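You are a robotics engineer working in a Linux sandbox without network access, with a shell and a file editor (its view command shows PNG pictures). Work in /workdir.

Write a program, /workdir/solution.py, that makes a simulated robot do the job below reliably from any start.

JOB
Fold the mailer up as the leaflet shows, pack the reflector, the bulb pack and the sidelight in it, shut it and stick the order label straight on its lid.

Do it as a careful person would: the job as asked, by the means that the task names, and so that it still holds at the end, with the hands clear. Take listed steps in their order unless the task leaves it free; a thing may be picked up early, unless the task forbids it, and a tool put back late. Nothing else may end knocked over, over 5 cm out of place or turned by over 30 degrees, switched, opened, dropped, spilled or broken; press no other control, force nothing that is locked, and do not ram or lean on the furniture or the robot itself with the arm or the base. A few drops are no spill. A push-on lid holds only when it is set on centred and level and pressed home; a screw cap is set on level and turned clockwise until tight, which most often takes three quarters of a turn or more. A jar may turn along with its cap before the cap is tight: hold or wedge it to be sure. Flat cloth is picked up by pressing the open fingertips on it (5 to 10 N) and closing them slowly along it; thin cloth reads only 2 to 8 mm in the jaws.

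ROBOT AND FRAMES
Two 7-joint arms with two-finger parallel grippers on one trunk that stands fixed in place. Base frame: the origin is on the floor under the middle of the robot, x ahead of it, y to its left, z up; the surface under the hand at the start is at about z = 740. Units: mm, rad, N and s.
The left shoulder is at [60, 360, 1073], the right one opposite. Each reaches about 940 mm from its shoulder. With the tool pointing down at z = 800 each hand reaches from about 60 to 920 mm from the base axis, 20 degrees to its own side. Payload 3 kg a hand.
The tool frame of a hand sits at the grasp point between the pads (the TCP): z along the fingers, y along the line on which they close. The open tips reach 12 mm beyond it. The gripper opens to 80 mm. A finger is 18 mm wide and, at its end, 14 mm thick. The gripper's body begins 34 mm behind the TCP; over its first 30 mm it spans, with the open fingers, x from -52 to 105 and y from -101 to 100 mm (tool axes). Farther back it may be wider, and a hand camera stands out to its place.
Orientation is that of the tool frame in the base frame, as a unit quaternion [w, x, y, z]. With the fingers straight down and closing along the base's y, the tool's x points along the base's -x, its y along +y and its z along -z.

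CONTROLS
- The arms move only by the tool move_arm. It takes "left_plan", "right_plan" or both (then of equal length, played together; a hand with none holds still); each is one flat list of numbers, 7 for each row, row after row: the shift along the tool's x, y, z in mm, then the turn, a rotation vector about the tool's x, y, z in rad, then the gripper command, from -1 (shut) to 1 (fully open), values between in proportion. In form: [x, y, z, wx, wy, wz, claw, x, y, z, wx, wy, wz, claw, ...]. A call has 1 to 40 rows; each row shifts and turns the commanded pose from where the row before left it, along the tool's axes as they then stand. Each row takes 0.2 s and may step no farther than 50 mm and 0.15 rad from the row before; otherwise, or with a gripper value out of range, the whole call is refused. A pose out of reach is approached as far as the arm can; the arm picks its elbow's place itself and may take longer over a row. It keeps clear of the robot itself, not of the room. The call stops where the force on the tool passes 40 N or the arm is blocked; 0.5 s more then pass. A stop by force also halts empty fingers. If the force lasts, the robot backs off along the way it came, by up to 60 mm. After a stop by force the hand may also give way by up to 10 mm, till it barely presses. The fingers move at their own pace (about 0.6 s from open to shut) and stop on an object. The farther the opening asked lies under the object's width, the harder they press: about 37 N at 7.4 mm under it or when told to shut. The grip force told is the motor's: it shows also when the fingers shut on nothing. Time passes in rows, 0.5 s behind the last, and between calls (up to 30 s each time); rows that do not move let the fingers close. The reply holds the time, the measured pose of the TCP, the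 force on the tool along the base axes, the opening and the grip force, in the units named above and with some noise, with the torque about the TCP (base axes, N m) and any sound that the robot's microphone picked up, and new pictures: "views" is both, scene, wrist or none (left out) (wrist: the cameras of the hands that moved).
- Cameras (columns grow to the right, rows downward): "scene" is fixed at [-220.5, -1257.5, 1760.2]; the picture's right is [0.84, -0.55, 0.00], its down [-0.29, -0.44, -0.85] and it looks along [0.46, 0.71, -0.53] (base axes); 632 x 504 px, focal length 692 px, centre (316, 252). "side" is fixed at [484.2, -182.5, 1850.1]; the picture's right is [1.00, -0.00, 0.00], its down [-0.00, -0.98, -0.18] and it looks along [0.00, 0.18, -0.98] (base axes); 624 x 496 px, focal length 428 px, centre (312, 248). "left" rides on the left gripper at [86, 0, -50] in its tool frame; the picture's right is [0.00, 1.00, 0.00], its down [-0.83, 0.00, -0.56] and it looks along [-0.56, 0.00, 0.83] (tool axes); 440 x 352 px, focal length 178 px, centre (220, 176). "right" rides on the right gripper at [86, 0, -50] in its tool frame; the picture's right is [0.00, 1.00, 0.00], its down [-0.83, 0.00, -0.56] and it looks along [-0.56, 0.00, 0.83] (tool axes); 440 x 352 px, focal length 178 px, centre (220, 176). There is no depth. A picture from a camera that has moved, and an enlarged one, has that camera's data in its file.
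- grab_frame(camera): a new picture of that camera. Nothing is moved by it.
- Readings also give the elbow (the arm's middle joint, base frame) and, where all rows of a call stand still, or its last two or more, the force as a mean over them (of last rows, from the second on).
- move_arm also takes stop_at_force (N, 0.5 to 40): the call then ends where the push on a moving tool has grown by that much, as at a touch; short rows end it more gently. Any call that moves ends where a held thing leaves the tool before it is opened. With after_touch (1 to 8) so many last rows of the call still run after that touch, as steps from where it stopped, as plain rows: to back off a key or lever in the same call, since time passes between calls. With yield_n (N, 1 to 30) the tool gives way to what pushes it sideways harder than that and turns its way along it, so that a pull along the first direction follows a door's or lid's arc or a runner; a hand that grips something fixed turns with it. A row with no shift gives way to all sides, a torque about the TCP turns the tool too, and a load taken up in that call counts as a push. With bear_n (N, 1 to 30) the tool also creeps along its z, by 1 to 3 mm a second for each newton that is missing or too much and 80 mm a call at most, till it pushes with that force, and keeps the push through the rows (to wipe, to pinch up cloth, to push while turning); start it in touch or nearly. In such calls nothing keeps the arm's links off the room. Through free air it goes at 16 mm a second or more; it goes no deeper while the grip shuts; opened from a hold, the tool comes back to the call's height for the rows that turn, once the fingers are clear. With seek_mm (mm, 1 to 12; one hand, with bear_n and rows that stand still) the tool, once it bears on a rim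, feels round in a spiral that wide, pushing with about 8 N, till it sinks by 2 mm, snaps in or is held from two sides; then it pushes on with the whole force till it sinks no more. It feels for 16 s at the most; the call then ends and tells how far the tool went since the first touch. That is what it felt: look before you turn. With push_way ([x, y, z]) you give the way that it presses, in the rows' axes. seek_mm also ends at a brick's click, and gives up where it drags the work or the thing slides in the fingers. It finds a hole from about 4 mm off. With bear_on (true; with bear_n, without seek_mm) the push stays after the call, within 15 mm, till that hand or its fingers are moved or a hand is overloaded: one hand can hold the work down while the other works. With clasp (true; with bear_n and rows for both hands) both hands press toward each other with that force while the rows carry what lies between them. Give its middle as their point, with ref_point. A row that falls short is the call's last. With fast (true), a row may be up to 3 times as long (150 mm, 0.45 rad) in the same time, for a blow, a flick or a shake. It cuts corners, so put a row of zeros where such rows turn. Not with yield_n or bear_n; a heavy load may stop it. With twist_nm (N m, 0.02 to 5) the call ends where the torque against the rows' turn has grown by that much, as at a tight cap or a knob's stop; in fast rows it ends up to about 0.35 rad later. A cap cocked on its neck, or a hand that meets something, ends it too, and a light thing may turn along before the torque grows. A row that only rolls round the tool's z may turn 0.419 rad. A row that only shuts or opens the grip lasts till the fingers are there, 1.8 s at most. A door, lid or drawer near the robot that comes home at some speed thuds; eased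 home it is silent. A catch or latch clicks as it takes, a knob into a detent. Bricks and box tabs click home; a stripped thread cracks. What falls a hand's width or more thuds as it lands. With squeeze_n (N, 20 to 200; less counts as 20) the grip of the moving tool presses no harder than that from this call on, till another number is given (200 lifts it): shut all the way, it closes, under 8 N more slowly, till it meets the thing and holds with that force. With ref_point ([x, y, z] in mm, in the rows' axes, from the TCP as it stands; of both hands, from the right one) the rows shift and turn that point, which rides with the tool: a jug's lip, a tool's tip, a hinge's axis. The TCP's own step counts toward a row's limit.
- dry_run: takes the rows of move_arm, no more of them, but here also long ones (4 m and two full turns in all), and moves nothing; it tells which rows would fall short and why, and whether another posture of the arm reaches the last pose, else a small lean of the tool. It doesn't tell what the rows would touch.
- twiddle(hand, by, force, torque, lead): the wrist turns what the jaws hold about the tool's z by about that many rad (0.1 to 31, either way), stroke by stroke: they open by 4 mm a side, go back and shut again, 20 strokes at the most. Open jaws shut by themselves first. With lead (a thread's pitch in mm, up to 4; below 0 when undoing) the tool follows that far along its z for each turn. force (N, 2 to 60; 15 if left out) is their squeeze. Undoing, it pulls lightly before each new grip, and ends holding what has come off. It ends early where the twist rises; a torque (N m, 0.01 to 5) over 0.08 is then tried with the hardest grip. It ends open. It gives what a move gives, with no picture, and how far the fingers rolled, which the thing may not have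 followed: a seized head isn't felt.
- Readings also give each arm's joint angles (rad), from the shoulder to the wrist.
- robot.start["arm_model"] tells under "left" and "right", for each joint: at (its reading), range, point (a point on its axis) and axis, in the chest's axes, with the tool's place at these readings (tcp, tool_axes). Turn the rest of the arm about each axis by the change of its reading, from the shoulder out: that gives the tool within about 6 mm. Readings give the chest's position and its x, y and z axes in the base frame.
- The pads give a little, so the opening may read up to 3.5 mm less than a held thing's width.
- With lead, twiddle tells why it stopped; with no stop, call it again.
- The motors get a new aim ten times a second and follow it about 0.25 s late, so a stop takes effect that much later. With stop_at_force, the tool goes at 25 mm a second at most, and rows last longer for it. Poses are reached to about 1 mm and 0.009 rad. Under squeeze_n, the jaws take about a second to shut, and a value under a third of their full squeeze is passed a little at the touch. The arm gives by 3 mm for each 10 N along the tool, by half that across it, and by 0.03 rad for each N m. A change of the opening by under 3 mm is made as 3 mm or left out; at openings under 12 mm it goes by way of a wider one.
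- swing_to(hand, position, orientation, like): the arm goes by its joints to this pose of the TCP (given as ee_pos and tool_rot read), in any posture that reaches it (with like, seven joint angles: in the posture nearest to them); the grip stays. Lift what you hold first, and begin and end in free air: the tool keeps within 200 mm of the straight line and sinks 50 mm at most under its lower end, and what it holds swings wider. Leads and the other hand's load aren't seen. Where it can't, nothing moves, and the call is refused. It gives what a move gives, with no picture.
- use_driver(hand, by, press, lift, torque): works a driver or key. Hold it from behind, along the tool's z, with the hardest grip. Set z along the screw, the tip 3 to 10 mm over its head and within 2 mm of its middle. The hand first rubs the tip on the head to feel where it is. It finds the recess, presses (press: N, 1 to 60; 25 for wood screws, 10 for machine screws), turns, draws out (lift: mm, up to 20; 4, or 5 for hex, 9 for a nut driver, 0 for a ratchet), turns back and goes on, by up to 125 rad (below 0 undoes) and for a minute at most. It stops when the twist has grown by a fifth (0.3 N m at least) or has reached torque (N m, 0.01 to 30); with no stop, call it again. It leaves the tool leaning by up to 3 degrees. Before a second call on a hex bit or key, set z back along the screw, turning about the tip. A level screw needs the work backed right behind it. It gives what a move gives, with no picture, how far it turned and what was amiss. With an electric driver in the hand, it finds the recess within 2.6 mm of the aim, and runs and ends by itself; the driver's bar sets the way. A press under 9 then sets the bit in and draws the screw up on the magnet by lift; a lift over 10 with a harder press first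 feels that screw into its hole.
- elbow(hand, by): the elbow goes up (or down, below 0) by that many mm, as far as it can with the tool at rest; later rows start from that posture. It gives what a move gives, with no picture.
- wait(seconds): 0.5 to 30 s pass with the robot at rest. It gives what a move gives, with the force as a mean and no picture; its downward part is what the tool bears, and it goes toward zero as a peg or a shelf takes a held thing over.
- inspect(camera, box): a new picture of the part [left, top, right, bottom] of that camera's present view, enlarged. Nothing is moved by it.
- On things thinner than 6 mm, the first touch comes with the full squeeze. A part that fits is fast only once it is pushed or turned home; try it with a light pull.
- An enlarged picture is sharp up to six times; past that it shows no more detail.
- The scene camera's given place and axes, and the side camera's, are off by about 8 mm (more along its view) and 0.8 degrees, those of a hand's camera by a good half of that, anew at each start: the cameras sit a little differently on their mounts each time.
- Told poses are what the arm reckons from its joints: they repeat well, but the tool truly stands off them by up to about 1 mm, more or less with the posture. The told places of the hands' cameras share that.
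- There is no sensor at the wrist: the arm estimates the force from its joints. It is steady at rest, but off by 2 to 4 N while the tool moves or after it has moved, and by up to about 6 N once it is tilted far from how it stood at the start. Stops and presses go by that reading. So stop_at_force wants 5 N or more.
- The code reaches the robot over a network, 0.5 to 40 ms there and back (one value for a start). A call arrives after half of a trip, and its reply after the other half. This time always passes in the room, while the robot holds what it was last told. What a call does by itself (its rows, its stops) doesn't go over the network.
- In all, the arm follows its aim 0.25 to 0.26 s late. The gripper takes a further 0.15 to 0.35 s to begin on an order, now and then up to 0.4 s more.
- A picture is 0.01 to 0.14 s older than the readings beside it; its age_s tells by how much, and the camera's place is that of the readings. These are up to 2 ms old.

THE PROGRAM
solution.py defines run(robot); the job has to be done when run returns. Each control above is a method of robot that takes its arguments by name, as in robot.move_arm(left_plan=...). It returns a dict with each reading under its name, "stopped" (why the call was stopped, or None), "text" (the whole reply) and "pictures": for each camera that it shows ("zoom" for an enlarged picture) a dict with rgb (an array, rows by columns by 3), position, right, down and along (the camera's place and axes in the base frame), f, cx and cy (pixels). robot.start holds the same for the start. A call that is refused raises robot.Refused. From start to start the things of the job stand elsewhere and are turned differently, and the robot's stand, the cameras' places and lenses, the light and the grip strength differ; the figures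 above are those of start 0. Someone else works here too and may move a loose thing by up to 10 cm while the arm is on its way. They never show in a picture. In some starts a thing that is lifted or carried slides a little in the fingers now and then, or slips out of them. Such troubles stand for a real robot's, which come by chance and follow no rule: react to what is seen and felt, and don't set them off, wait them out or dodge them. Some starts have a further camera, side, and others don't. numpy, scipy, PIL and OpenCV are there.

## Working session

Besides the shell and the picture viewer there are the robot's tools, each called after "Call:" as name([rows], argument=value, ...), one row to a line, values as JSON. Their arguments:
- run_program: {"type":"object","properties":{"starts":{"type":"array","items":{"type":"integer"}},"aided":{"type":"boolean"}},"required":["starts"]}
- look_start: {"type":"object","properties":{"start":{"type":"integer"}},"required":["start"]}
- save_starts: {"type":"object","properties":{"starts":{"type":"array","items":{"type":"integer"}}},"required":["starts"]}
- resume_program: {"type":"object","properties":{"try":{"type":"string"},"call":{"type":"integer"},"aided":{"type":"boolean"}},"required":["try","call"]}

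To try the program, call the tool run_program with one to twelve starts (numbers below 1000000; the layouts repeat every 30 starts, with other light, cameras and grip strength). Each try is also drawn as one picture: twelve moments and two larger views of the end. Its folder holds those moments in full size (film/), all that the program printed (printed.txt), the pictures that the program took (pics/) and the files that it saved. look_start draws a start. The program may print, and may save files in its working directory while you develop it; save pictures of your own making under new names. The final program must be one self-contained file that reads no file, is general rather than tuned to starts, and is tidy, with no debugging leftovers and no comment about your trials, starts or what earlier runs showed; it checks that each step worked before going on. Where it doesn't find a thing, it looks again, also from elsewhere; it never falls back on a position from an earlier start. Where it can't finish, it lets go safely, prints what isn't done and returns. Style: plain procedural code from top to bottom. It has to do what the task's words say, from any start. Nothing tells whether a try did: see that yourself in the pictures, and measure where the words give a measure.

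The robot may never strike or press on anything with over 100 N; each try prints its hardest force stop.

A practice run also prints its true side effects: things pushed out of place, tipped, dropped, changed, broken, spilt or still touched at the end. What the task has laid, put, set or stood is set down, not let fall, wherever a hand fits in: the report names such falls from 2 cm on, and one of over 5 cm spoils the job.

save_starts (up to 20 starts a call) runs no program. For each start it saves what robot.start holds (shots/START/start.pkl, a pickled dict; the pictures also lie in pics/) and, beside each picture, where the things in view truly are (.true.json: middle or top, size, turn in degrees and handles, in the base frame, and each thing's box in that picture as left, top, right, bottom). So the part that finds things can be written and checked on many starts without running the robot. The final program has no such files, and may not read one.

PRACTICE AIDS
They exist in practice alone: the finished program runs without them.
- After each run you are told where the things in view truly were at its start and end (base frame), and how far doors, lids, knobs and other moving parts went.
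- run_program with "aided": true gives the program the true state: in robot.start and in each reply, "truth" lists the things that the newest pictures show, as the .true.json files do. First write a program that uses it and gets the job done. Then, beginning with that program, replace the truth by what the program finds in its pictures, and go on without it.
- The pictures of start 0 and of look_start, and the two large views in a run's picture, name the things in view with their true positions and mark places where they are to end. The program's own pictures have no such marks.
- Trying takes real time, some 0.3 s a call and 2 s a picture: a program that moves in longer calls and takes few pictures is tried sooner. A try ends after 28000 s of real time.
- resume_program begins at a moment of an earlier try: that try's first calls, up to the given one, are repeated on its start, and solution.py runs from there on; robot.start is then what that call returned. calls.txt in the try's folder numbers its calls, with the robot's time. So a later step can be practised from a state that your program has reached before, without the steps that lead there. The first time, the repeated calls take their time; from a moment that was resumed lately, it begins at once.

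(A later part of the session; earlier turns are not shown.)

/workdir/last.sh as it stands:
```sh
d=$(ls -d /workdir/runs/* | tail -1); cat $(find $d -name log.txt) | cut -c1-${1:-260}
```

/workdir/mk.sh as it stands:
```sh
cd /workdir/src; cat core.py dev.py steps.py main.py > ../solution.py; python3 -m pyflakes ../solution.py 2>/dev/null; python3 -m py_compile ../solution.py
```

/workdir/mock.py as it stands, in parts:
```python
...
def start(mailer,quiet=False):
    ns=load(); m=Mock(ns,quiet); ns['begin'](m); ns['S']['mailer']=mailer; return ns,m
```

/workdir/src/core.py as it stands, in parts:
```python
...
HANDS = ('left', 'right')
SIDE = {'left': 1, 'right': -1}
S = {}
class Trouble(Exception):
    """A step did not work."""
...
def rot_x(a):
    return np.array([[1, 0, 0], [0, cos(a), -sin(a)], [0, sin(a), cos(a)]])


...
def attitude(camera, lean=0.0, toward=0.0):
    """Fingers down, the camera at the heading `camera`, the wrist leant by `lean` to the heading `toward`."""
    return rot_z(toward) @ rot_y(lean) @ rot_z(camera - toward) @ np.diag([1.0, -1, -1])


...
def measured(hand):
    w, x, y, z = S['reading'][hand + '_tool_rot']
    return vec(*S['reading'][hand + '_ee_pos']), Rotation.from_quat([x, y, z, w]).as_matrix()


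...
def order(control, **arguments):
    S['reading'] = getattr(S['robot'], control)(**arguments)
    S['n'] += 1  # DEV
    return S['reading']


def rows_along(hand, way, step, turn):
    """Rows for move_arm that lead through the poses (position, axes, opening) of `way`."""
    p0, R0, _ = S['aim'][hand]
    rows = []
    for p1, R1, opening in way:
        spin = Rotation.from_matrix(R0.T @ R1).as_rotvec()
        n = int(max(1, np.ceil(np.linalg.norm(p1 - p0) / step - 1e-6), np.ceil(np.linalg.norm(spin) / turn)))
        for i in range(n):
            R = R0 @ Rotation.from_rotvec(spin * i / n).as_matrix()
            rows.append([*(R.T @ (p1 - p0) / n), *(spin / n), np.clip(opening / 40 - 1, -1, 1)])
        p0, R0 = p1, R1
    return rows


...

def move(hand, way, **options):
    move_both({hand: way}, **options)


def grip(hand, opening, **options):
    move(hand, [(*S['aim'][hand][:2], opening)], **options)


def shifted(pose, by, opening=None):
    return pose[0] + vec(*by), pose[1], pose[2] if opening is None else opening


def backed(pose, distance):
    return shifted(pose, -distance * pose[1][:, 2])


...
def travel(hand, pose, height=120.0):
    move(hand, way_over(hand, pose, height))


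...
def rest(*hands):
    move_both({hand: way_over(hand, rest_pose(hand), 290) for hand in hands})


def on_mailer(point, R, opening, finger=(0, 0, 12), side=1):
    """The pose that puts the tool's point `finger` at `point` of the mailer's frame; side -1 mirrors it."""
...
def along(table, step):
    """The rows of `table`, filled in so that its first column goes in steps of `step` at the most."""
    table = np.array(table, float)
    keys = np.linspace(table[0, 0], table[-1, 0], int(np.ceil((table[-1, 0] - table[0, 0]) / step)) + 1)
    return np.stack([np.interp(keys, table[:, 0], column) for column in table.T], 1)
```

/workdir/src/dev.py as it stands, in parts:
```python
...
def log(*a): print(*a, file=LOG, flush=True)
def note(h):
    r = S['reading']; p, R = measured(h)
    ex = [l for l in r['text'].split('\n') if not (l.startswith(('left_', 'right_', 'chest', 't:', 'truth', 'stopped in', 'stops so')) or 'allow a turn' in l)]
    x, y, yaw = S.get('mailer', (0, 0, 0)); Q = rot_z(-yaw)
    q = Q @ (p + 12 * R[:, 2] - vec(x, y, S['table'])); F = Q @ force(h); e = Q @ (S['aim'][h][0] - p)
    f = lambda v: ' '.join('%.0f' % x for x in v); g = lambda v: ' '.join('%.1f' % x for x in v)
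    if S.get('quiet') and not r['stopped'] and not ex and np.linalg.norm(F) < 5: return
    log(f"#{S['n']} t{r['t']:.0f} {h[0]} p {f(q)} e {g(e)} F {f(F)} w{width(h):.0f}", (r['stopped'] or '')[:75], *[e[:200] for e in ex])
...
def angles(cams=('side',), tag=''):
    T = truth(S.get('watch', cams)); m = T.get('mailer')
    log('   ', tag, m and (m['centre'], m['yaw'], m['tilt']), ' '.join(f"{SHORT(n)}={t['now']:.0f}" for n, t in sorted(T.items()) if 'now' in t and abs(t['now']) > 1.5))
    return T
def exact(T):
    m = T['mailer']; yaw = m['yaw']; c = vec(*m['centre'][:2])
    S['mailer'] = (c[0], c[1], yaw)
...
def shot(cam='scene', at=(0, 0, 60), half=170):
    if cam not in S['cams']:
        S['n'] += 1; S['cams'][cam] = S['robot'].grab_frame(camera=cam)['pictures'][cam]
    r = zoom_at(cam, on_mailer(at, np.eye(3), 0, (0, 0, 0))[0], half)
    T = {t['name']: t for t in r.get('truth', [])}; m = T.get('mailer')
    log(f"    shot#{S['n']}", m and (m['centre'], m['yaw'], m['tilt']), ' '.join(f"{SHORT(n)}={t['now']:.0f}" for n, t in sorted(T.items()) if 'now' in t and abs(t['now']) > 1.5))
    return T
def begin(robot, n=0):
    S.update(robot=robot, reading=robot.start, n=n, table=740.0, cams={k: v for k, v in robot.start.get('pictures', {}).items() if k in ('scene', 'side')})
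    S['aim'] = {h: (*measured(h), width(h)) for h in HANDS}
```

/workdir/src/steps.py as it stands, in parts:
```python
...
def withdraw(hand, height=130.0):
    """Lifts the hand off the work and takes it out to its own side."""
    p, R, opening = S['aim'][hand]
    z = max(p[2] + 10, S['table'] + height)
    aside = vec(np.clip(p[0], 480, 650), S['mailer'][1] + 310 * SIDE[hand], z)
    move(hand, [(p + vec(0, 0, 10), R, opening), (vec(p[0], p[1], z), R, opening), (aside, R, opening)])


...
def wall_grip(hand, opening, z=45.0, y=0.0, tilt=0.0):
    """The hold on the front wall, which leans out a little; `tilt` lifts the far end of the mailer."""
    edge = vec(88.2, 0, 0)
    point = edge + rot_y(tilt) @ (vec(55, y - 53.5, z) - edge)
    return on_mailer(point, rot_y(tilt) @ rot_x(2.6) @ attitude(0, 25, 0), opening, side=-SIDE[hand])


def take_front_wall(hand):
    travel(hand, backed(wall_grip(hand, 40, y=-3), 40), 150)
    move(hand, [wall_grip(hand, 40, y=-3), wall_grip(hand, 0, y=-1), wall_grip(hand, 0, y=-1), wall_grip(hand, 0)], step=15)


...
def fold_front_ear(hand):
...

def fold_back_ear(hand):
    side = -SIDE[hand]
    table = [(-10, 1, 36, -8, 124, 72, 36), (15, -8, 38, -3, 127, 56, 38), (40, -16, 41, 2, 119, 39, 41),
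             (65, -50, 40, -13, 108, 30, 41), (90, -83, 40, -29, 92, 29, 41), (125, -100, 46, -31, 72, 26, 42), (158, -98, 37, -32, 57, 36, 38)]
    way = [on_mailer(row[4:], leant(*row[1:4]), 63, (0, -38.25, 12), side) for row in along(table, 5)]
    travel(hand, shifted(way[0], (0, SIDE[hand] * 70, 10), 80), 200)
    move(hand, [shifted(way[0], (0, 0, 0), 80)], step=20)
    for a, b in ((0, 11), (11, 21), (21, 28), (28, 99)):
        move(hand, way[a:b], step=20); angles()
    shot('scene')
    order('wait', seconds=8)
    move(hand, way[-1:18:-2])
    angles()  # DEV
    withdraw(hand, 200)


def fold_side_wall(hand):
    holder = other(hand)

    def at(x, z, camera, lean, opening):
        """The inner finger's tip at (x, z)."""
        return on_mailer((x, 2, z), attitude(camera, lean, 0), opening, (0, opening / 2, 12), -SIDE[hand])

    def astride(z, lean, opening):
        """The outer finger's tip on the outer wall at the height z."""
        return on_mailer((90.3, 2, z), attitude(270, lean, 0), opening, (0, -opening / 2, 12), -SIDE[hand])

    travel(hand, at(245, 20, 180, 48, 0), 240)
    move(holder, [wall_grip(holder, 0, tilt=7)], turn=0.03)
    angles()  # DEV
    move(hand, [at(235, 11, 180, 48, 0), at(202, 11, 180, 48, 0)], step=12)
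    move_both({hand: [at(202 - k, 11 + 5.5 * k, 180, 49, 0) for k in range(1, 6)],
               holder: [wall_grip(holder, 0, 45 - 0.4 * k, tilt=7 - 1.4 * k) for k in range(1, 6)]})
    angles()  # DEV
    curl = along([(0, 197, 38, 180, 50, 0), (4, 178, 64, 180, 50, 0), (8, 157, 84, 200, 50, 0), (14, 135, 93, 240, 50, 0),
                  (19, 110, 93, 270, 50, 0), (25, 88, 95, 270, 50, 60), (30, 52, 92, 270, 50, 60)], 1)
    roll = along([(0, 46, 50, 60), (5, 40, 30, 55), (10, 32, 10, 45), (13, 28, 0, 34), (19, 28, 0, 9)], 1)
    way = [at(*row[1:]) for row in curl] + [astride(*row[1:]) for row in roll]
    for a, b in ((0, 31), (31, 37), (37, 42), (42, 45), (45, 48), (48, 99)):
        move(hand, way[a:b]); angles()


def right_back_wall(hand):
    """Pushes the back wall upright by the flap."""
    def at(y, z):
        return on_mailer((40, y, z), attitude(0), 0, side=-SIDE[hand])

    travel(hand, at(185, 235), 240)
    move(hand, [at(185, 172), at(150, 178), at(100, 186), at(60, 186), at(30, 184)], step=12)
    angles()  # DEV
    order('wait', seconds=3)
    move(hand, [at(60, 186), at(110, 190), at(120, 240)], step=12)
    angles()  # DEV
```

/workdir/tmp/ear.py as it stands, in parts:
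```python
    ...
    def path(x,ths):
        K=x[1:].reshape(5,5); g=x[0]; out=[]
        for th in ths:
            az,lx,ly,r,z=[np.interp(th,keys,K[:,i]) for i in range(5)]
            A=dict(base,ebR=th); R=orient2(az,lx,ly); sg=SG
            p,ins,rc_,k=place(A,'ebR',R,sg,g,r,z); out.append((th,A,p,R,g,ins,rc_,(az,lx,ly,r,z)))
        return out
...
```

```bash
cd /workdir; cat > src/main.py <<'EOF'


def run(robot):
    begin(robot, 138); S['mailer'] = (479.5, 0.5, -90); S['watch'] = ('side', 'left')
    S['aim']['right'] = (*measured('right'), 0)
    def at(z, g, x=84.8, lean=0): return on_mailer((x, 2, z), attitude(270, lean, 180), g, side=-1)
    def go(*w, **k):
        try: move('left', list(w), **k)
        except Trouble: pass
        note('right'); angles()
    def look():
        S['cams'].pop('left', 0); shot('left', (-84, -50, 64), 12)
    go(at(34, 16)); look()
    go(at(34, 5)); look()
    go(at(32, 5), step=1)
    go(at(30, 5), step=1)
    go(at(27, 5), step=1)
    go(at(24, 5), step=1); look()
    go(at(24, 5, 83), step=1)
    go(at(21, 5, 83), step=1); look()
    go(at(28, 30), at(90, 30), step=20)
EOF
sh mk.sh
```

```text
(no output)
```

Call:
resume_program(try="029_start14", call=138, aided=true)

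```text
start 14: the program ran to its end; ended at 286 s after 35 calls; force stops 0; side effects: sp mailer front is still touched; picture: runs/030_start14/film.png
truly, at the start (base frame, mm): mailer middle [422.0, -136.0, 741.0], turned 14.0 degrees; reflector middle [491.0, 263.0, 748.0], turned -117.0 degrees; mailer inside top [421.0, -132.0, 743.0], turned 14.0 degrees; bulb pack middle [568.0, 80.0, 748.0], turned 176.0 degrees; sidelight middle [398.0, 197.0, 748.0], turned -158.0 degrees; order label middle [354.0, -568.0, 816.0], turned -75.0 degrees; mailer front wall middle [441.0, -216.0, 741.0], turned to 0.0 degrees (shut 90.0, open 0.0); mailer left front ear middle [337.0, -241.0, 741.0], turned to -0.0 degrees (shut 90.0, open 0.0); mailer right front ear middle [545.0, -190.0, 741.0], turned to -0.0 degrees (shut 90.0, open 0.0); mailer left outer wall middle [305.0, -165.0, 741.0], turned to -0.0 degrees (shut 90.0, open 0.0); label feeder middle [406.0, -554.0, 777.0], turned -75.0 degrees; mailer left wall top middle [271.0, -173.0, 741.0], turned to -0.0 degrees (shut 90.0, open 0.0); mailer right outer wall middle [538.0, -108.0, 741.0], turned to -0.0 degrees (shut 90.0, open 0.0); mailer left inner wall middle [238.0, -181.0, 741.0], turned to -0.0 degrees (shut 90.0, open 0.0); mailer right wall top middle [572.0, -99.0, 741.0], turned to -0.0 degrees (shut 90.0, open 0.0); mailer back wall middle [402.0, -55.0, 741.0], turned to -0.0 degrees (shut 90.0, open 0.0)
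truly, at the end (base frame, mm): mailer middle [480.0, 0.0, 742.0], turned -90.0 degrees; reflector middle [519.0, 399.0, 748.0], turned -1.0 degrees; mailer inside top [484.0, 0.0, 743.0], turned -90.0 degrees; bulb pack middle [620.0, 299.0, 748.0], turned 180.0 degrees; sidelight middle [730.0, 300.0, 748.0], turned 178.0 degrees; mailer left inner wall middle [480.0, 99.0, 807.0], turned to 72.4 degrees (shut 90.0, open 0.0); mailer right front ear middle [423.0, -107.0, 772.0], turned to -8.6 degrees (shut 90.0, open 0.0); mailer front wall middle [427.0, 0.0, 773.0], turned to 87.0 degrees (shut 90.0, open 0.0); mailer left wall top middle [480.0, 128.0, 795.0], turned to 37.5 degrees (shut 90.0, open 0.0); mailer left lid wing middle [552.0, 101.0, 852.0], turned to 0.0 degrees (shut 90.0, open 0.0); mailer left back ear middle [515.0, 88.0, 776.0], turned to 83.2 degrees (shut 90.0, open 0.0); mailer left front ear middle [449.0, 85.0, 773.0], turned to 90.0 degrees (shut 90.0, open 0.0); mailer left outer wall middle [480.0, 108.0, 766.0], turned to 51.8 degrees (shut 90.0, open 0.0); mailer right outer wall middle [480.0, -120.0, 742.0], turned to 0.5 degrees (shut 90.0, open 0.0); mailer lid middle [552.0, 1.0, 853.0], turned to 3.3 degrees (shut 90.0, open 0.0); mailer back wall middle [538.0, 0.0, 773.0], turned to 77.9 degrees (shut 90.0, open 0.0)
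truly, parts that move: mailer front wall turns from 90 (shut) to 0 (open) degrees: 0 at the start, 0 to 90.2 on the way, 87 at the end; mailer left front ear turns from 90 (shut) to 0 (open) degrees: -0 at the start, -0 to 92.1 on the way, 90 at the end; mailer right front ear turns from 90 (shut) to 0 (open) degrees: -0 at the start, -8.6 to -0 on the way, -8.6 at the end; mailer left outer wall turns from 90 (shut) to 0 (open) degrees: -0 at the start, -0 to 90.5 on the way, 51.8 at the end; mailer left wall top turns from 90 (shut) to 0 (open) degrees: -0 at the start, -0.3 to 69.3 on the way, 37.5 at the end; mailer right outer wall turns from 90 (shut) to 0 (open) degrees: -0 at the start, -0 to 2.8 on the way, 0.5 at the end; mailer left inner wall turns from 90 (shut) to 0 (open) degrees: -0 at the start, -0 to 122.4 on the way, 72.4 at the end; mailer right wall top turns from 90 (shut) to 0 (open) degrees: -0 at the start, -0 to -0 on the way, -0 at the end
```

```bash
cd /workdir; sh last.sh; d=runs/$(ls runs | tail -1)/pics; ls $d | grep zoom.png | tail -4; cat mont.py
```

```text
#139 t272 l p -83 2 34 e -1.5 0.1 -0.2 F 2 -1 -2 w16 
#139 t272 r p 53 -53 46 e 1.2 -0.7 -0.6 F -3 1 0 w3 
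     ([480.0, 2.0, 743.0], -90.0, 1) bw=77 fw=88 lbe=90 lfe=90 liw=119 low=90 lwt=49 rfe=-9
    shot#143 ([480.0, 2.0, 743.0], -90.0, 1) bw=77 fw=88 lbe=90 lfe=90 liw=119 low=90 lwt=49 rfe=-9
#144 t278 l p -85 2 34 e 0.1 -0.1 0.0 F -1 -0 -2 w9 
#144 t278 r p 54 -54 45 e -0.0 -0.2 -0.4 F 0 -0 1 w3 
     ([480.0, 1.0, 743.0], -90.0, 1) bw=78 fw=88 lbe=90 lfe=90 liw=122 low=90 lwt=56 rfe=-9
    shot#148 ([480.0, 1.0, 743.0], -90.0, 1) bw=78 fw=88 lbe=90 lfe=90 liw=122 low=90 lwt=56 rfe=-9
#149 t279 l p -85 2 33 e -0.2 -0.4 -0.6 F -1 -0 1 w9 
#149 t279 r p 54 -54 45 e -0.1 0.0 0.0 F -1 1 1 w3 
     ([479.0, 0.0, 743.0], -90.0, 1) bw=78 fw=88 lbe=90 lfe=90 liw=122 low=90 lwt=57 rfe=-9
#152 t280 l p -85 3 32 e -0.2 -0.6 -2.3 F -2 -1 6 w9 
#152 t280 r p 54 -54 45 e -0.1 0.0 0.0 F -1 2 1 w3 
     ([479.0, 0.0, 742.0], -90.0, 1) bw=78 fw=88 lbe=90 lfe=90 liw=122 low=90 lwt=58 rfe=-9
#155 t281 l p -85 3 32 e -0.2 -1.0 -4.6 F -2 1 10 w9 
#155 t281 r p 54 -54 45 e -0.1 0.0 0.0 F -1 2 2 w3 
     ([479.0, 0.0, 742.0], -90.0, 0) bw=78 fw=88 lbe=90 lfe=90 liw=121 low=90 lwt=58 rfe=-9
#158 t282 l p -84 3 31 e -0.4 -1.2 -7.1 F -2 -1 15 w9 
#158 t282 r p 54 -54 45 e -0.1 0.2 0.0 F -2 4 1 w3 
     ([479.0, 0.0, 741.0], -90.0, 0) bw=78 fw=88 lbe=90 lfe=90 liw=121 low=90 lwt=59 rfe=-9
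    shot#162 ([479.0, 0.0, 742.0], -90.0, 0) bw=78 fw=88 lbe=90 lfe=90 liw=121 low=90 lwt=59 rfe=-9
#163 t283 l p -84 3 31 e 1.3 -1.1 -7.2 F -7 -4 17 w9 
#163 t283 r p 54 -54 45 e -0.2 0.3 0.0 F 2 -1 7 w3 
     ([479.0, 0.0, 742.0], -91.0, 0) bw=78 fw=88 lbe=90 lfe=90 liw=120 low=90 lwt=59 rfe=-9
#166 t285 l p -84 3 31 e 1.2 -1.2 -10.0 F -8 -5 23 w9 
#166 t285 r p 54 -54 45 e -0.3 0.3 0.0 F 2 -0 4 w3 
     ([479.0, 0.0, 742.0], -91.0, 0) bw=78 fw=88 lbe=90 lfe=90 liw=120 low=90 lwt=60 rfe=-9
    shot#170 ([479.0, 0.0, 741.0], -91.0, 0) bw=78 fw=88 lbe=90 lfe=90 liw=120 low=90 lwt=60 rfe=-9
#171 t286 l p -84 1 90 e -0.6 0.5 0.0 F -0 -0 -1 w30 
#171 t286 r p 54 -54 45 e -0.0 -0.1 -0.1 F 0 0 0 w3 
     ([480.0, 0.0, 742.0], -90.0, 0) bw=78 fw=87 lbe=83 lfe=90 liw=72 low=52 lwt=38 l=3 rfe=-9
184_zoom.png
190_zoom.png
204_zoom.png
212_zoom.png
import sys
from PIL import Image, ImageDraw
def mont(files,out,cols=3,w=None):
    ims=[Image.open(f).convert('RGB') for f in files]
    if w: ims=[im.resize((w,int(im.height*w/im.width)),Image.LANCZOS) for im in ims]
    cw=max(i.width for i in ims); ch=max(i.height for i in ims)
    rows=(len(ims)+cols-1)//cols
    W=Image.new('RGB',(cw*cols,ch*rows))
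    d=ImageDraw.Draw(W)
    for i,im in enumerate(ims):
        W.paste(im,((i%cols)*cw,(i//cols)*ch)); d.text(((i%cols)*cw+3,(i//cols)*ch+3),files[i].split('/')[-1],fill=(255,255,0))
    W.save(out)
if __name__=='__main__':
    mont(sys.argv[4:],sys.argv[1],int(sys.argv[2]),int(sys.argv[3]) or None)
```

```bash
cd /workdir; d=runs/030_start14/pics; python3 mont.py tmp/a.png 2 440 $d/184_zoom.png $d/190_zoom.png $d/204_zoom.png $d/212_zoom.png
```

```text
(no output)
```

View /workdir/tmp/a.png

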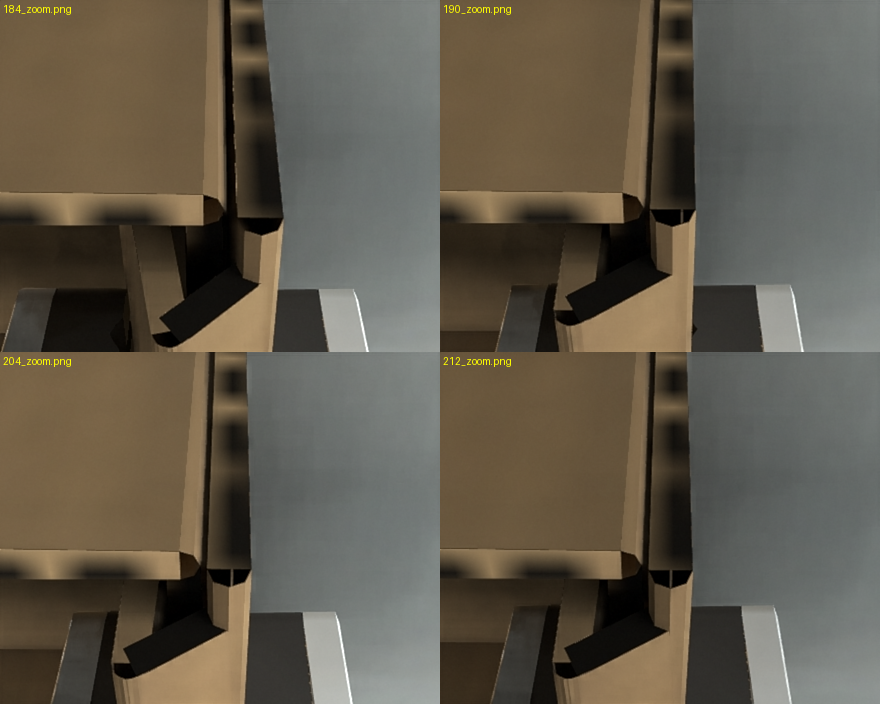

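```bash
cd /workdir; python3 - <<'EOF'
s=open('src/core.py').read()
a=s.index("def rows_along"); b=s.index("def move(hand")
s=s[:a]+'''def fill_in(hand, way, step, turn):
    """The poses (position, axes, opening) of `way`, with so many between them that each is one row."""
    p0, R0, _ = S['aim'][hand]
    poses = []
    for p1, R1, opening in way:
        spin = Rotation.from_matrix(R0.T @ R1).as_rotvec()
        n = int(max(1, np.ceil(np.linalg.norm(p1 - p0) / step - 1e-6), np.ceil(np.linalg.norm(spin) / turn)))
        poses += [(p0 + (p1 - p0) * t, R0 @ Rotation.from_rotvec(spin * t).as_matrix(), opening)
                  for t in np.arange(1, n + 1) / n]
        p0, R0 = p1, R1
    return poses


def plan_for(hand, poses):
    plan = []
    for (p0, R0, _), (p1, R1, opening) in zip([S['aim'][hand]] + poses, poses):
        plan += [*(R0.T @ (p1 - p0)), *Rotation.from_matrix(R0.T @ R1).as_rotvec(), np.clip(opening / 40 - 1, -1, 1)]
    return [float(x) for x in plan]


def move_both(ways, step=45.0, turn=0.14, slack=15.0, **options):
    """Moves the hands along their ways together; a stop or a pose that is not reached is a Trouble."""
    while ways:
        ways = {hand: fill_in(hand, way, step, turn) for hand, way in ways.items()}
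        count = max(len(way) for way in ways.values())
        ways = {hand: way + way[-1:] * (count - len(way)) for hand, way in ways.items()}
        done = min(count, 40)
        stop = order('move_arm', **options, **{hand + '_plan': plan_for(hand, way[:done]) for hand, way in ways.items()})['stopped']
        row = re.search(r'row (\\d+)', stop or '')
        done = min(done, int(row.group(1))) if row else done
        short = False
        for hand, way in ways.items():
            S['aim'][hand] = way[done - 1]
            note(hand)  # DEV
            short = short or np.linalg.norm(measured(hand)[0] - way[done - 1][0]) > slack
        if stop or short:
            for hand, way in ways.items():
                S['aim'][hand] = (*measured(hand), way[done - 1][2])
            if 'left the tool' not in (stop or ''):
                raise Trouble('the arm was stopped: ' + (stop or 'a pose is out of reach'))
        ways = {hand: way[min(done, count - 1):] for hand, way in ways.items() if done < count or stop}


'''+s[b:]
open('src/core.py','w').write(s)

s=open('src/steps.py').read()
a=s.index("    curl = along([(0, 197")
s=s[:a]+'''    curl = along([(0, 197, 38, 180, 50, 0), (4, 178, 64, 180, 50, 0), (8, 157, 84, 200, 50, 0), (14, 135, 93, 240, 50, 0),
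                  (19, 110, 96, 270, 50, 0), (23, 90, 99, 270, 50, 49), (27, 59, 93, 270, 50, 49)], 1)
    move(hand, [at(*row[1:]) for row in curl])
    angles()  # DEV
    let_go_front_wall(holder)
    angles()  # DEV
    push_lid_upright(holder)
    roll = along([(0, 55, 50, 49), (6, 42, 35, 45), (11, 37, 20, 38), (15, 32, 8, 30.5), (18, 29, 0, 23), (23, 24, 0, 10)], 1)
    way = [astride(*row[1:]) for row in roll]
    for a, b in ((0, 7), (7, 12), (12, 16), (16, 19), (19, 99)):
        move(hand, way[a:b]); angles()
    move(hand, [astride(24, 0, 30)]); angles()


def let_go_front_wall(hand):
    move(hand, [wall_grip(hand, 30, 44)] * 4 + [backed(wall_grip(hand, 30), 45)], step=15)


def push_lid_upright(hand):
    """Pushes the back wall upright by the flap, so that its ears pass under the tops of the side walls."""
    def at(y, z):
        return on_mailer((50, y, z), attitude(0, 15, 0), 0, side=-SIDE[hand])

    travel(hand, at(185, 240), 240)
    move(hand, [at(185, 172), at(150, 178), at(100, 186), at(60, 186), at(36, 185)], step=12)
    angles()  # DEV
'''
open('src/steps.py','w').write(s)
EOF
cat > src/main.py <<'EOF'


def run(robot):
    begin(robot, 105); S['mailer'] = (479, 0, -90); S['watch'] = ('side', 'left')
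    S['aim']['right'] = (*measured('right'), 0)
    move('right', [wall_grip('right', 0, 44)])
    fold_side_wall('left')
    S['cams'].pop('left', 0); shot('left', (-84, -50, 64), 12)
EOF
sh mk.sh
cat > tmp/t3.py <<'EOF'
import sys; sys.path.insert(0,'/workdir')
import mock, geo, numpy as np
ns,m=mock.start((480,0,-90),0)
ns['take_front_wall']('right'); ns['fold_side_wall']('left')
EOF
python3 tmp/t3.py
```

```text
  take_front_wall  r n17 t4 table(94, 'cam') hands 999 arms 425 wrist 123 joint(18, 4) err 0
  take_front_wall  r n6 t6 table(57, 'cam') hands 999 arms 407 wrist 86 joint(30, 4) err 0
  fold_side_wall   l n21 t10 table(19, 'black') hands 259 arms 320 wrist 35 joint(26, 4) err 0
  fold_side_wall   r n5 t12 table(48, 'cam') hands 262 arms 326 wrist 84 joint(33, 4) err 0
  fold_side_wall   l n5 t13 table(10, 'black') hands 231 arms 299 wrist 26 joint(35, 4) err 0
  fold_side_wall   l+r n5 t15 table(15, 'black') hands 215 arms 275 wrist 30 joint(33, 4) err 0
  fold_side_wall   l n28 t21 table(27, 'b1') hands 88 arms 155 wrist 50 joint(32, 4) err 0
  let_go_front_wal r n8 t23 table(56, 'cam') hands 88 arms 155 wrist 85 joint(28, 4) err 0
  push_lid_upright r n11 t26 table(99, '') hands 100 arms 184 wrist 163 joint(22, 4) err 0
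  push_lid_upright r n21 t30 table(99, '') hands 87 arms 160 wrist 220 joint(42, 4) err 0
  fold_side_wall   l n7 t32 table(27, 'b1') hands 69 arms 128 wrist 86 joint(37, 4) err 0
  fold_side_wall   l n5 t34 table(39, 'b1') hands 58 arms 110 wrist 87 joint(38, 4) err 0
  fold_side_wall   l n4 t35 table(56, 'b1') hands 40 arms 104 wrist 85 joint(38, 4) err 0
  fold_side_wall   l n3 t36 table(69, 'b1') hands 39 arms 98 wrist 81 joint(39, 4) err 0
  fold_side_wall   l n5 t38 table(70, 'b1') hands 45 arms 100 wrist 76 joint(39, 4) err 0
  fold_side_wall   l n1 t38 table(70, 'b1') hands 46 arms 100 wrist 76 joint(40, 4) err 0
```

Call:
resume_program(try="026_start14", call=105, aided=true)

```text
start 14: the program ran to its end; ended at 264 s after 39 calls; force stops 0; side effects: none; picture: runs/031_start14/film.png
truly, at the start (base frame, mm): mailer middle [422.0, -136.0, 741.0], turned 14.0 degrees; reflector middle [491.0, 263.0, 748.0], turned -117.0 degrees; mailer inside top [421.0, -132.0, 743.0], turned 14.0 degrees; bulb pack middle [568.0, 80.0, 748.0], turned 176.0 degrees; sidelight middle [398.0, 197.0, 748.0], turned -158.0 degrees; order label middle [354.0, -568.0, 816.0], turned -75.0 degrees; mailer front wall middle [441.0, -216.0, 741.0], turned to 0.0 degrees (shut 90.0, open 0.0); mailer left front ear middle [337.0, -241.0, 741.0], turned to -0.0 degrees (shut 90.0, open 0.0); mailer right front ear middle [545.0, -190.0, 741.0], turned to -0.0 degrees (shut 90.0, open 0.0); mailer left outer wall middle [305.0, -165.0, 741.0], turned to -0.0 degrees (shut 90.0, open 0.0); label feeder middle [406.0, -554.0, 777.0], turned -75.0 degrees; mailer left wall top middle [271.0, -173.0, 741.0], turned to -0.0 degrees (shut 90.0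, open 0.0); mailer right outer wall middle [538.0, -108.0, 741.0], turned to -0.0 degrees (shut 90.0, open 0.0); mailer left inner wall middle [238.0, -181.0, 741.0], turned to -0.0 degrees (shut 90.0, open 0.0); mailer right wall top middle [572.0, -99.0, 741.0], turned to -0.0 degrees (shut 90.0, open 0.0); mailer back wall middle [402.0, -55.0, 741.0], turned to -0.0 degrees (shut 90.0, open 0.0)
truly, at the end (base frame, mm): mailer middle [470.0, -4.0, 741.0], turned -108.0 degrees; reflector middle [519.0, 399.0, 748.0], turned -1.0 degrees; mailer inside top [474.0, -5.0, 743.0], turned -108.0 degrees; bulb pack middle [620.0, 299.0, 748.0], turned 180.0 degrees; sidelight middle [730.0, 300.0, 748.0], turned 178.0 degrees; mailer left inner wall middle [494.0, 74.0, 775.0], turned to 98.9 degrees (shut 90.0, open 0.0); mailer left outer wall middle [497.0, 81.0, 773.0], turned to 89.6 degrees (shut 90.0, open 0.0); mailer left front ear middle [467.0, 87.0, 772.0], turned to 89.4 degrees (shut 90.0, open 0.0); mailer left wall top middle [496.0, 78.0, 805.0], turned to 80.3 degrees (shut 90.0, open 0.0); mailer tuck flap middle [507.0, -15.0, 930.0], turned to 19.0 degrees (shut 90.0, open 0.0); mailer lid middle [519.0, -19.0, 854.0], turned to 3.7 degrees (shut 90.0, open 0.0); mailer front wall middle [420.0, 12.0, 773.0], turned to 88.1 degrees (shut 90.0, open 0.0); mailer back wall middle [520.0, -19.0, 773.0], turned to 88.6 degrees (shut 90.0, open 0.0); mailer left lid wing middle [549.0, 76.0, 854.0], turned to -1.3 degrees (shut 90.0, open 0.0); mailer right lid wing middle [489.0, -114.0, 854.0], turned to 0.1 degrees (shut 90.0, open 0.0); mailer right back ear middle [488.0, -122.0, 772.0], turned to -0.7 degrees (shut 90.0, open 0.0)
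truly, parts that move: mailer front wall turns from 90 (shut) to 0 (open) degrees: 0 at the start, 0 to 90.2 on the way, 88.1 at the end; mailer left front ear turns from 90 (shut) to 0 (open) degrees: -0 at the start, -0 to 91 on the way, 89.4 at the end; mailer right front ear turns from 90 (shut) to 0 (open) degrees: -0 at the start, -8.6 to -0 on the way, -8.6 at the end; mailer left outer wall turns from 90 (shut) to 0 (open) degrees: -0 at the start, -0 to 90.4 on the way, 89.6 at the end; mailer left wall top turns from 90 (shut) to 0 (open) degrees: -0 at the start, -0.3 to 97.2 on the way, 80.3 at the end; mailer right outer wall turns from 90 (shut) to 0 (open) degrees: -0 at the start, -0 to 2.8 on the way, 0.6 at the end; mailer left inner wall turns from 90 (shut) to 0 (open) degrees: -0 at the start, -0 to 102.3 on the way, 98.9 at the end; mailer right wall top turns from 90 (shut) to 0 (open) degrees: -0 at the start, -0 to 1.2 on the way, 1.2 at the end
```

```bash
cd /workdir; sh last.sh; d=runs/$(ls runs | tail -1)/pics; ls $d | grep zoom.png | tail -1
```

```text
#106 t226 r p 55 -53 45 e 0.1 -0.3 -1.1 F -1 0 2 w3 
#107 t231 l p -243 3 20 e -1.5 -0.9 0.3 F 0 -1 3 w0 
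#108 t232 r p 59 -54 49 e 1.9 0.5 -0.7 F -4 0 6 w3 
     ([479.0, -2.0, 750.0], -90.0, 4) bw=62 fw=87 lfe=91 l=3 rfe=-9 row=3
#111 t234 l p -201 2 11 e -0.9 -0.4 -0.3 F -2 -2 1 w0 
#112 t236 l p -196 2 39 e -0.7 -0.1 -0.4 F -1 -2 -0 w0 
#112 t236 r p 55 -53 45 e -0.4 -0.4 -2.0 F 0 -1 1 w3 
     ([480.0, -2.0, 742.0], -90.0, 0) bw=64 fw=88 lbe=83 lfe=91 liw=8 low=18 lwt=9 rfe=-9
#115 t242 l p -75 3 75 e 0.4 -0.8 -1.1 F -5 -2 4 w49 
     ([480.0, -1.0, 741.0], -90.0, 0) bw=64 fw=87 lbe=90 lfe=91 liw=12 low=90 lwt=35 rfe=-9
#118 t246 r p 73 -55 86 e 0.5 -0.2 0.1 F 1 -1 -0 w30 
     ([480.0, -2.0, 741.0], -90.0, 0) bw=64 fw=87 lbe=90 lfe=91 liw=11 low=90 lwt=35 l=3 rfe=-9
#121 t248 r p 51 185 240 e -0.7 0.3 0.4 F -0 -1 1 w0 
#122 t253 r p 50 36 185 e 0.2 -0.1 -0.3 F -1 0 1 w0 
     ([475.0, -9.0, 741.0], -95.0, 0) fw=85 lbe=90 lfe=91 liw=8 llw=-4 low=90 lwt=31 l=7 tf=27
#125 t255 l p -72 4 56 e -0.2 -1.9 -1.6 F -1 -3 6 w46 
     ([475.0, -9.0, 741.0], -96.0, 0) bw=89 fw=85 lbe=90 lfe=91 liw=11 llw=-6 low=90 lwt=75 l=7 tf=26
#128 t257 l p -72 4 46 e -0.2 -1.8 -2.5 F -1 -2 6 w39 
     ([475.0, -9.0, 741.0], -97.0, 0) bw=89 fw=85 lbe=89 lfe=91 liw=30 llw=-6 low=89 lwt=96 l=7 tf=26
#131 t258 l p -74 4 36 e -0.9 -1.8 -1.9 F 2 -1 3 w30 
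     ([473.0, -5.0, 741.0], -99.0, 0) bw=88 fw=86 lbe=89 lfe=90 liw=55 llw=-2 low=89 lwt=97 l=6 tf=27
#134 t260 l p -78 4 32 e -0.5 -1.5 -3.1 F 1 -2 4 w24  the left wrist leant on something, up to 10 N
     ([472.0, -2.0, 741.0], -103.0, 0) bw=88 fw=86 lbe=89 lfe=89 liw=66 low=89 lwt=96 l=5 tf=15
#137 t262 l p -82 4 31 e -3.0 -1.6 -7.0 F 6 -2 12 w13  the left wrist leant on something, up to 7 N
     ([472.0, -3.0, 741.0], -102.0, 0) bw=89 fw=85 lbe=90 lfe=89 liw=102 low=90 lwt=78 l=5 tf=16
#140 t264 l p -75 3 25 e -0.3 -1.3 -0.9 F -2 1 -1 w30  the left wrist leant on something, up to 7 N heard: click
     ([470.0, -4.0, 741.0], -108.0, 0) bw=89 fw=88 lbe=89 lfe=89 liw=99 low=90 lwt=80 l=4 tf=19
    shot#144 ([470.0, -4.0, 741.0], -108.0, 0) bw=89 fw=88 lbe=89 lfe=89 liw=99 low=90 lwt=80 l=4 tf=19
184_zoom.png
```

```bash
cd /workdir; python3 - <<'EOF'
s=open('src/steps.py').read()
s=s.replace("on_mailer((x, 2, z), attitude(camera, lean, 0)","on_mailer((x, -8, z), rot_x(8 * (camera - 180) / 90) @ attitude(camera, lean, 0)")
s=s.replace("on_mailer((90.3, 2, z), attitude(270, lean, 0)","on_mailer((90.3, -8, z), rot_x(8) @ attitude(270, lean, 0)")
s=s.replace("on_mailer((50, y, z), attitude(0, 15, 0), 0","on_mailer((15, y, z), attitude(0, 25, 0), 0")
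s=s.replace("at(60, 186), at(36, 185)]","at(60, 188), at(44, 188)]").replace("travel(hand, at(185, 240), 240)","travel(hand, at(185, 240), 250)")
s=s.replace('''    for a, b in ((0, 7), (7, 12), (12, 16), (16, 19), (19, 99)):
        move(hand, way[a:b]); angles()
    move(hand, [astride(24, 0, 30)]); angles()
''','''    move(hand, way[:14])
    angles()  # DEV
    order('wait', seconds=5)
    move(hand, way[14:19])
    angles()  # DEV
    move(hand, way[19:])
    angles()  # DEV
    grip(hand, 0)
    angles()  # DEV
    move(hand, [astride(24, 0, 10)[:2] + (30,)] * 4 + [backed(astride(24, 0, 10), 70)[:2] + (30,)])
    move(holder, [shifted(S['aim'][holder], (20, 0, 70))])
    angles()  # DEV
''')
s=s.replace("def fold_back_ear(hand):","def fold_back_ear(hand, behind):")
s=s.replace("table = [(-10, 1, 36, -8, 124, 72, 36), (15, -8, 38, -3, 127, 56, 38),","table = [(-10, 1, 36, -8, 124, 72 + behind, 36), (15, -8, 38, -3, 127, 56 + behind / 2, 38),")
s=s.replace('''    for a, b in ((0, 11), (11, 21), (21, 28), (28, 99)):
        move(hand, way[a:b], step=20); angles()
    shot('scene')
''','''    move(hand, way, step=20)
    angles()  # DEV
''')
open('src/steps.py','w').write(s)
EOF
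cat > src/main.py <<'EOF'


def run(robot):
    begin(robot, 105); S['mailer'] = (479, 0, -90); S['watch'] = ('side',)
    S['aim']['right'] = (*measured('right'), 0)
    move('right', [wall_grip('right', 0, 44)])
    take_front_wall('left')
    let_go_front_wall('right')
    fold_front_ear('right')
    fold_back_ear('right', 14)
    S['watch'] = ('side', 'right')
    fold_side_wall('right')
    withdraw('left', 250)
    exact(angles())
    take_front_wall('right')
    S['watch'] = ('side', 'left')
    fold_side_wall('left')
    rest(*HANDS); angles(); shot('scene')
EOF
sh mk.sh
cat > tmp/t3.py <<'EOF'
import sys; sys.path.insert(0,'/workdir')
import mock, geo, numpy as np
ns,m=mock.start((480,0,-90),1); globals().update(ns)
take_front_wall('right'); fold_front_ear('left'); fold_back_ear('left',0)
take_front_wall('left'); let_go_front_wall('right'); fold_front_ear('right'); fold_back_ear('right', 14); fold_side_wall('right'); withdraw('left', 250); take_front_wall('right'); fold_side_wall('left'); rest(*HANDS)
EOF
python3 tmp/t3.py
```

```text
!!fold_side_wall   l n6 t189 table(67, 'b1') hands 21 arms 69 wrist 75 joint(29, 4) err 0
!!rest             l+r n15 t193 table(99, '') hands 22 arms 103 wrist 181 joint(25, 4) err 0
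```

Call:
resume_program(try="026_start14", call=105, aided=true)

```text
start 14: the program crashed; ended at 335 s after 58 calls; force stops 1, the hardest at 51 N; side effects: sp mailer right inner is still touched; picture: runs/032_start14/film.png
truly, at the start (base frame, mm): mailer middle [422.0, -136.0, 741.0], turned 14.0 degrees; reflector middle [491.0, 263.0, 748.0], turned -117.0 degrees; mailer inside top [421.0, -132.0, 743.0], turned 14.0 degrees; bulb pack middle [568.0, 80.0, 748.0], turned 176.0 degrees; sidelight middle [398.0, 197.0, 748.0], turned -158.0 degrees; order label middle [354.0, -568.0, 816.0], turned -75.0 degrees; mailer front wall middle [441.0, -216.0, 741.0], turned to 0.0 degrees (shut 90.0, open 0.0); mailer left front ear middle [337.0, -241.0, 741.0], turned to -0.0 degrees (shut 90.0, open 0.0); mailer right front ear middle [545.0, -190.0, 741.0], turned to -0.0 degrees (shut 90.0, open 0.0); mailer left outer wall middle [305.0, -165.0, 741.0], turned to -0.0 degrees (shut 90.0, open 0.0); label feeder middle [406.0, -554.0, 777.0], turned -75.0 degrees; mailer left wall top middle [271.0, -173.0, 741.0], turned to -0.0 degrees (shut 90.0, open 0.0); mailer right outer wall middle [538.0, -108.0, 741.0], turned to -0.0 degrees (shut 90.0, open 0.0); mailer left inner wall middle [238.0, -181.0, 741.0], turned to -0.0 degrees (shut 90.0, open 0.0); mailer right wall top middle [572.0, -99.0, 741.0], turned to -0.0 degrees (shut 90.0, open 0.0); mailer back wall middle [402.0, -55.0, 741.0], turned to -0.0 degrees (shut 90.0, open 0.0)
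truly, at the end (base frame, mm): mailer middle [466.0, 2.0, 745.0], turned -91.0 degrees; reflector middle [519.0, 399.0, 748.0], turned -1.0 degrees; mailer inside top [470.0, 2.0, 746.0], turned -91.0 degrees; bulb pack middle [620.0, 299.0, 748.0], turned 180.0 degrees; sidelight middle [730.0, 300.0, 748.0], turned 178.0 degrees; order label middle [354.0, -568.0, 816.0], turned -75.0 degrees; mailer right front ear middle [431.0, -84.0, 774.0], turned to 87.6 degrees (shut 90.0, open 0.0); mailer right inner wall middle [461.0, -83.0, 807.0], turned to 71.9 degrees (shut 90.0, open 0.0); mailer front wall middle [410.0, 2.0, 772.0], turned to 85.0 degrees (shut 90.0, open 0.0); mailer right wall top middle [461.0, -115.0, 804.0], turned to 44.5 degrees (shut 90.0, open 0.0); mailer right outer wall middle [463.0, -101.0, 773.0], turned to 62.4 degrees (shut 90.0, open 0.0); mailer right back ear middle [496.0, -77.0, 779.0], turned to 106.6 degrees (shut 90.0, open 0.0); mailer right lid wing middle [521.0, -99.0, 860.0], turned to -0.0 degrees (shut 90.0, open 0.0); mailer back wall middle [519.0, 1.0, 779.0], turned to 83.0 degrees (shut 90.0, open 0.0); mailer lid middle [523.0, 1.0, 860.0], turned to 1.8 degrees (shut 90.0, open 0.0); mailer left front ear middle [434.0, 87.0, 775.0], turned to 90.1 degrees (shut 90.0, open 0.0)
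truly, parts that move: mailer front wall turns from 90 (shut) to 0 (open) degrees: 0 at the start, 0 to 90.2 on the way, 85 at the end; mailer left front ear turns from 90 (shut) to 0 (open) degrees: -0 at the start, -0 to 90.6 on the way, 90.1 at the end; mailer right front ear turns from 90 (shut) to 0 (open) degrees: -0 at the start, -8.6 to 157.9 on the way, 87.6 at the end; mailer left outer wall turns from 90 (shut) to 0 (open) degrees: -0 at the start, -0 to 6.4 on the way, 0.6 at the end; mailer left wall top turns from 90 (shut) to 0 (open) degrees: -0 at the start, -0.3 to 0.3 on the way, 0.3 at the end; mailer right outer wall turns from 90 (shut) to 0 (open) degrees: -0 at the start, -0 to 90.5 on the way, 62.4 at the end; mailer left inner wall turns from 90 (shut) to 0 (open) degrees: -0 at the start, -0 to 0.3 on the way, 0.3 at the end; mailer right wall top turns from 90 (shut) to 0 (open) degrees: -0 at the start, -0 to 97.9 on the way, 44.5 at the end
Traceback (most recent call last):
  File "solution.py", line 430, in run
    take_front_wall('right')
    ~~~~~~~~~~~~~~~^^^^^^^^^
  File "solution.py", line 317, in take_front_wall
    move(hand, [wall_grip(hand, 40, y=-3), wall_grip(hand, 0, y=-1), wall_grip(hand, 0, y=-1), wall_grip(hand, 0)], step=15)
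    ~~~~^^^^^^^^^^^^^^^^^^^^^^^^^^^^^^^^^^^^^^^^^^^^^^^^^^^^^^^^^^^^^^^^^^^^^^^^^^^^^^^^^^^^^^^^^^^^^^^^^^^^^^^^^^^^^^^^^^^^
  File "solution.py", line 124, in move
    move_both({hand: way}, **options)
    ~~~~~~~~~^^^^^^^^^^^^^^^^^^^^^^^^
  File "solution.py", line 119, in move_both
    raise Trouble('the arm was stopped: ' + (stop or 'a pose is out of reach'))
<run_path>.Trouble: the arm was stopped: stopped in row 4 (right hand): the force on the tool passed its limit at 51 N (the readings are from after the stop); the commanded pose is now the measured one
```

```bash
cd /workdir; sh last.sh; d=runs/$(ls runs | tail -1)/pics; ls $d | grep zoom.png | tail -1
```

```text
#106 t226 r p 55 -53 45 e 0.1 -0.3 -1.1 F -1 0 2 w3 
#107 t230 l p -70 -57 81 e -1.6 -0.8 0.3 F 1 -1 2 w40 
#108 t232 l p -54 -53 45 e -1.2 -0.8 0.1 F 1 -2 1 w3 
#109 t236 r p 74 -55 85 e 0.4 -0.7 0.3 F -3 -1 -1 w30 
#110 t239 r p 148 -79 80 e 0.8 -0.0 0.4 F 1 -2 0 w80 
#111 t245 r p 109 -26 26 e 0.7 -1.2 0.3 F 2 1 -2 w80 
     ([480.0, 0.0, 742.0], -90.0, 0) bw=68 fw=87 lbe=83 lfe=91 rfe=158
#114 t256 r p 138 -21 89 e 0.2 -0.0 0.7 F -0 -0 -0 w80 
     ([481.0, 0.0, 742.0], -90.0, 0) bw=68 fw=87 lbe=83 lfe=91 rfe=94
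#116 t260 r p 192 48 40 e 0.4 -0.1 1.1 F -1 -2 2 w80 
#117 t262 r p 122 49 29 e 0.9 -0.6 1.4 F -1 -1 1 w80 
#118 t270 r p 27 34 62 e 0.2 0.6 0.6 F -1 -3 -1 w63 
     ([481.0, 0.0, 742.0], -89.0, 0) bw=64 fw=87 lbe=83 lfe=91 l=3 rbe=138 rfe=94
#121 t280 r p 62 18 62 e 0.3 -0.1 0.2 F -1 -2 -0 w63 
     ([481.0, 0.0, 742.0], -90.0, 0) bw=64 fw=87 lbe=83 lfe=91 l=3 rbe=90 rfe=94
#123 t283 r p 302 17 190 e 0.6 0.7 1.8 F -1 -2 -1 w63 
#124 t288 r p 243 -8 18 e 1.7 -0.4 2.1 F -2 -0 2 w0 
#125 t289 l p -60 -52 49 e -1.0 -1.0 -0.4 F -0 -0 2 w3 
     ([480.0, 1.0, 752.0], -90.0, 7) bw=67 fw=87 lbe=83 lfe=91 low=6 rfe=94
#128 t291 r p 201 -7 10 e 1.2 -0.5 1.4 F 0 -0 0 w0 
#129 t292 r p 196 -8 37 e 1.0 -0.3 1.2 F 0 -0 -0 w0 
#129 t292 l p -55 -52 45 e -0.2 -1.4 -2.1 F -2 0 4 w3 
     ([481.0, 1.0, 742.0], -90.0, 0) bw=67 fw=88 lbe=83 lfe=90 rbe=81 rfe=94 riw=8 row=18 rwt=9
#132 t298 r p 74 -5 74 e 0.3 -0.2 0.5 F -0 -1 1 w48 
     ([481.0, 1.0, 741.0], -89.0, 0) bw=67 fw=88 lbe=83 lfe=90 rbe=90 rfe=94 riw=12 row=90 rwt=38
#135 t302 l p -73 -55 86 e -1.0 -0.7 -0.3 F 0 -0 1 w30 
     ([481.0, 2.0, 741.0], -89.0, 0) bw=67 fw=88 lbe=83 lfe=90 l=3 rfe=94 riw=10 row=90 rwt=39
#138 t305 l p -16 186 240 e 0.6 -0.7 0.1 F -1 -1 0 w0 
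#139 t309 l p -15 45 188 e 0.3 -0.9 -0.2 F 0 0 0 w0 
     ([480.0, 8.0, 742.0], -90.0, 0) bw=89 fw=85 lbe=83 l=6 rfe=94 riw=8 row=90 rwt=35 tf=26
#142 t313 r p 72 -7 39 e 1.2 -1.5 -0.2 F -2 -1 4 w34 
     ([478.0, 7.0, 741.0], -89.0, 0) bw=90 fw=86 lfe=90 l=5 rfe=90 riw=44 row=89 rwt=97 tf=25
#146 t321 r p 78 -7 29 e 0.6 -1.1 0.5 F 2 1 -1 w23 
     ([477.0, 1.0, 741.0], -88.0, 0) bw=90 fw=86 lfe=90 l=4 rfe=90 riw=62 row=89 rwt=98 tf=25
#149 t322 r p 82 -7 29 e 3.6 -1.0 -4.8 F -0 -4 13 w11 
     ([478.0, 3.0, 741.0], -89.0, 0) bw=90 fw=85 lfe=90 l=5 rfe=90 riw=107 row=90 rwt=70 tf=25
#152 t323 r p 82 -7 28 e 3.1 -1.1 -4.4 F -1 -4 12 w9 
     ([480.0, 3.0, 742.0], -90.0, 0) bw=90 fw=85 lfe=90 l=5 rfe=90 riw=112 row=90 rwt=68 tf=25
#155 t326 r p 85 -17 92 e 0.6 -0.7 0.9 F -0 -1 -0 w30 
#156 t327 l p -15 64 258 e 0.1 -0.4 -0.2 F -0 -1 0 w0 
     ([467.0, 1.0, 741.0], -91.0, 0) bw=81 fw=85 lbe=83 lfe=90 l=4 rfe=88 riw=58 row=51 rwt=57 tf=24
#159 t330 l p -304 63 269 e -1.0 1.0 -0.6 F 1 -0 0 w0 
     ([467.0, 1.0, 741.0], -91.0, 0) bw=81 fw=85 lfe=90 l=4 rfe=88 riw=58 row=51 rwt=57 tf=24
#162 t334 r p 71 -57 80 e 1.1 -1.1 0.8 F -1 -2 2 w40 
#163 t336 r p 51 -55 71 e 3.8 0.6 -25.7 F -3 1 6 w15 stopped in row 4 (right hand): the force on the tool passed its limit at 51
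```

```bash
cd /workdir; cat > src/main.py <<'EOF'


def run(robot):
    begin(robot, 146); S['mailer'] = (479, 0, -90); S['watch'] = ('side', 'right')
    S['aim']['left'] = (*measured('left'), 0)
    hand = 'right'
    def astride(z, lean, opening):
        return on_mailer((90.3, -8, z), rot_x(8) @ attitude(270, lean, 0), opening, (0, -opening / 2, 12), -SIDE[hand])
    move(hand, [astride(21, 0, 23)], step=2); angles()
    move(hand, [astride(21, 0, g) for g in (20, 17, 14, 10)]); angles()
    grip(hand, 0); angles()
    log(list(S['reading'].keys()))
    grip(hand, 16); angles()
    log(S['reading']['text'][-400:])
    move(hand, [backed(S['aim'][hand], 70)[:2] + (22,)], step=15); angles()
EOF
sh mk.sh
```

```text
(no output)
```

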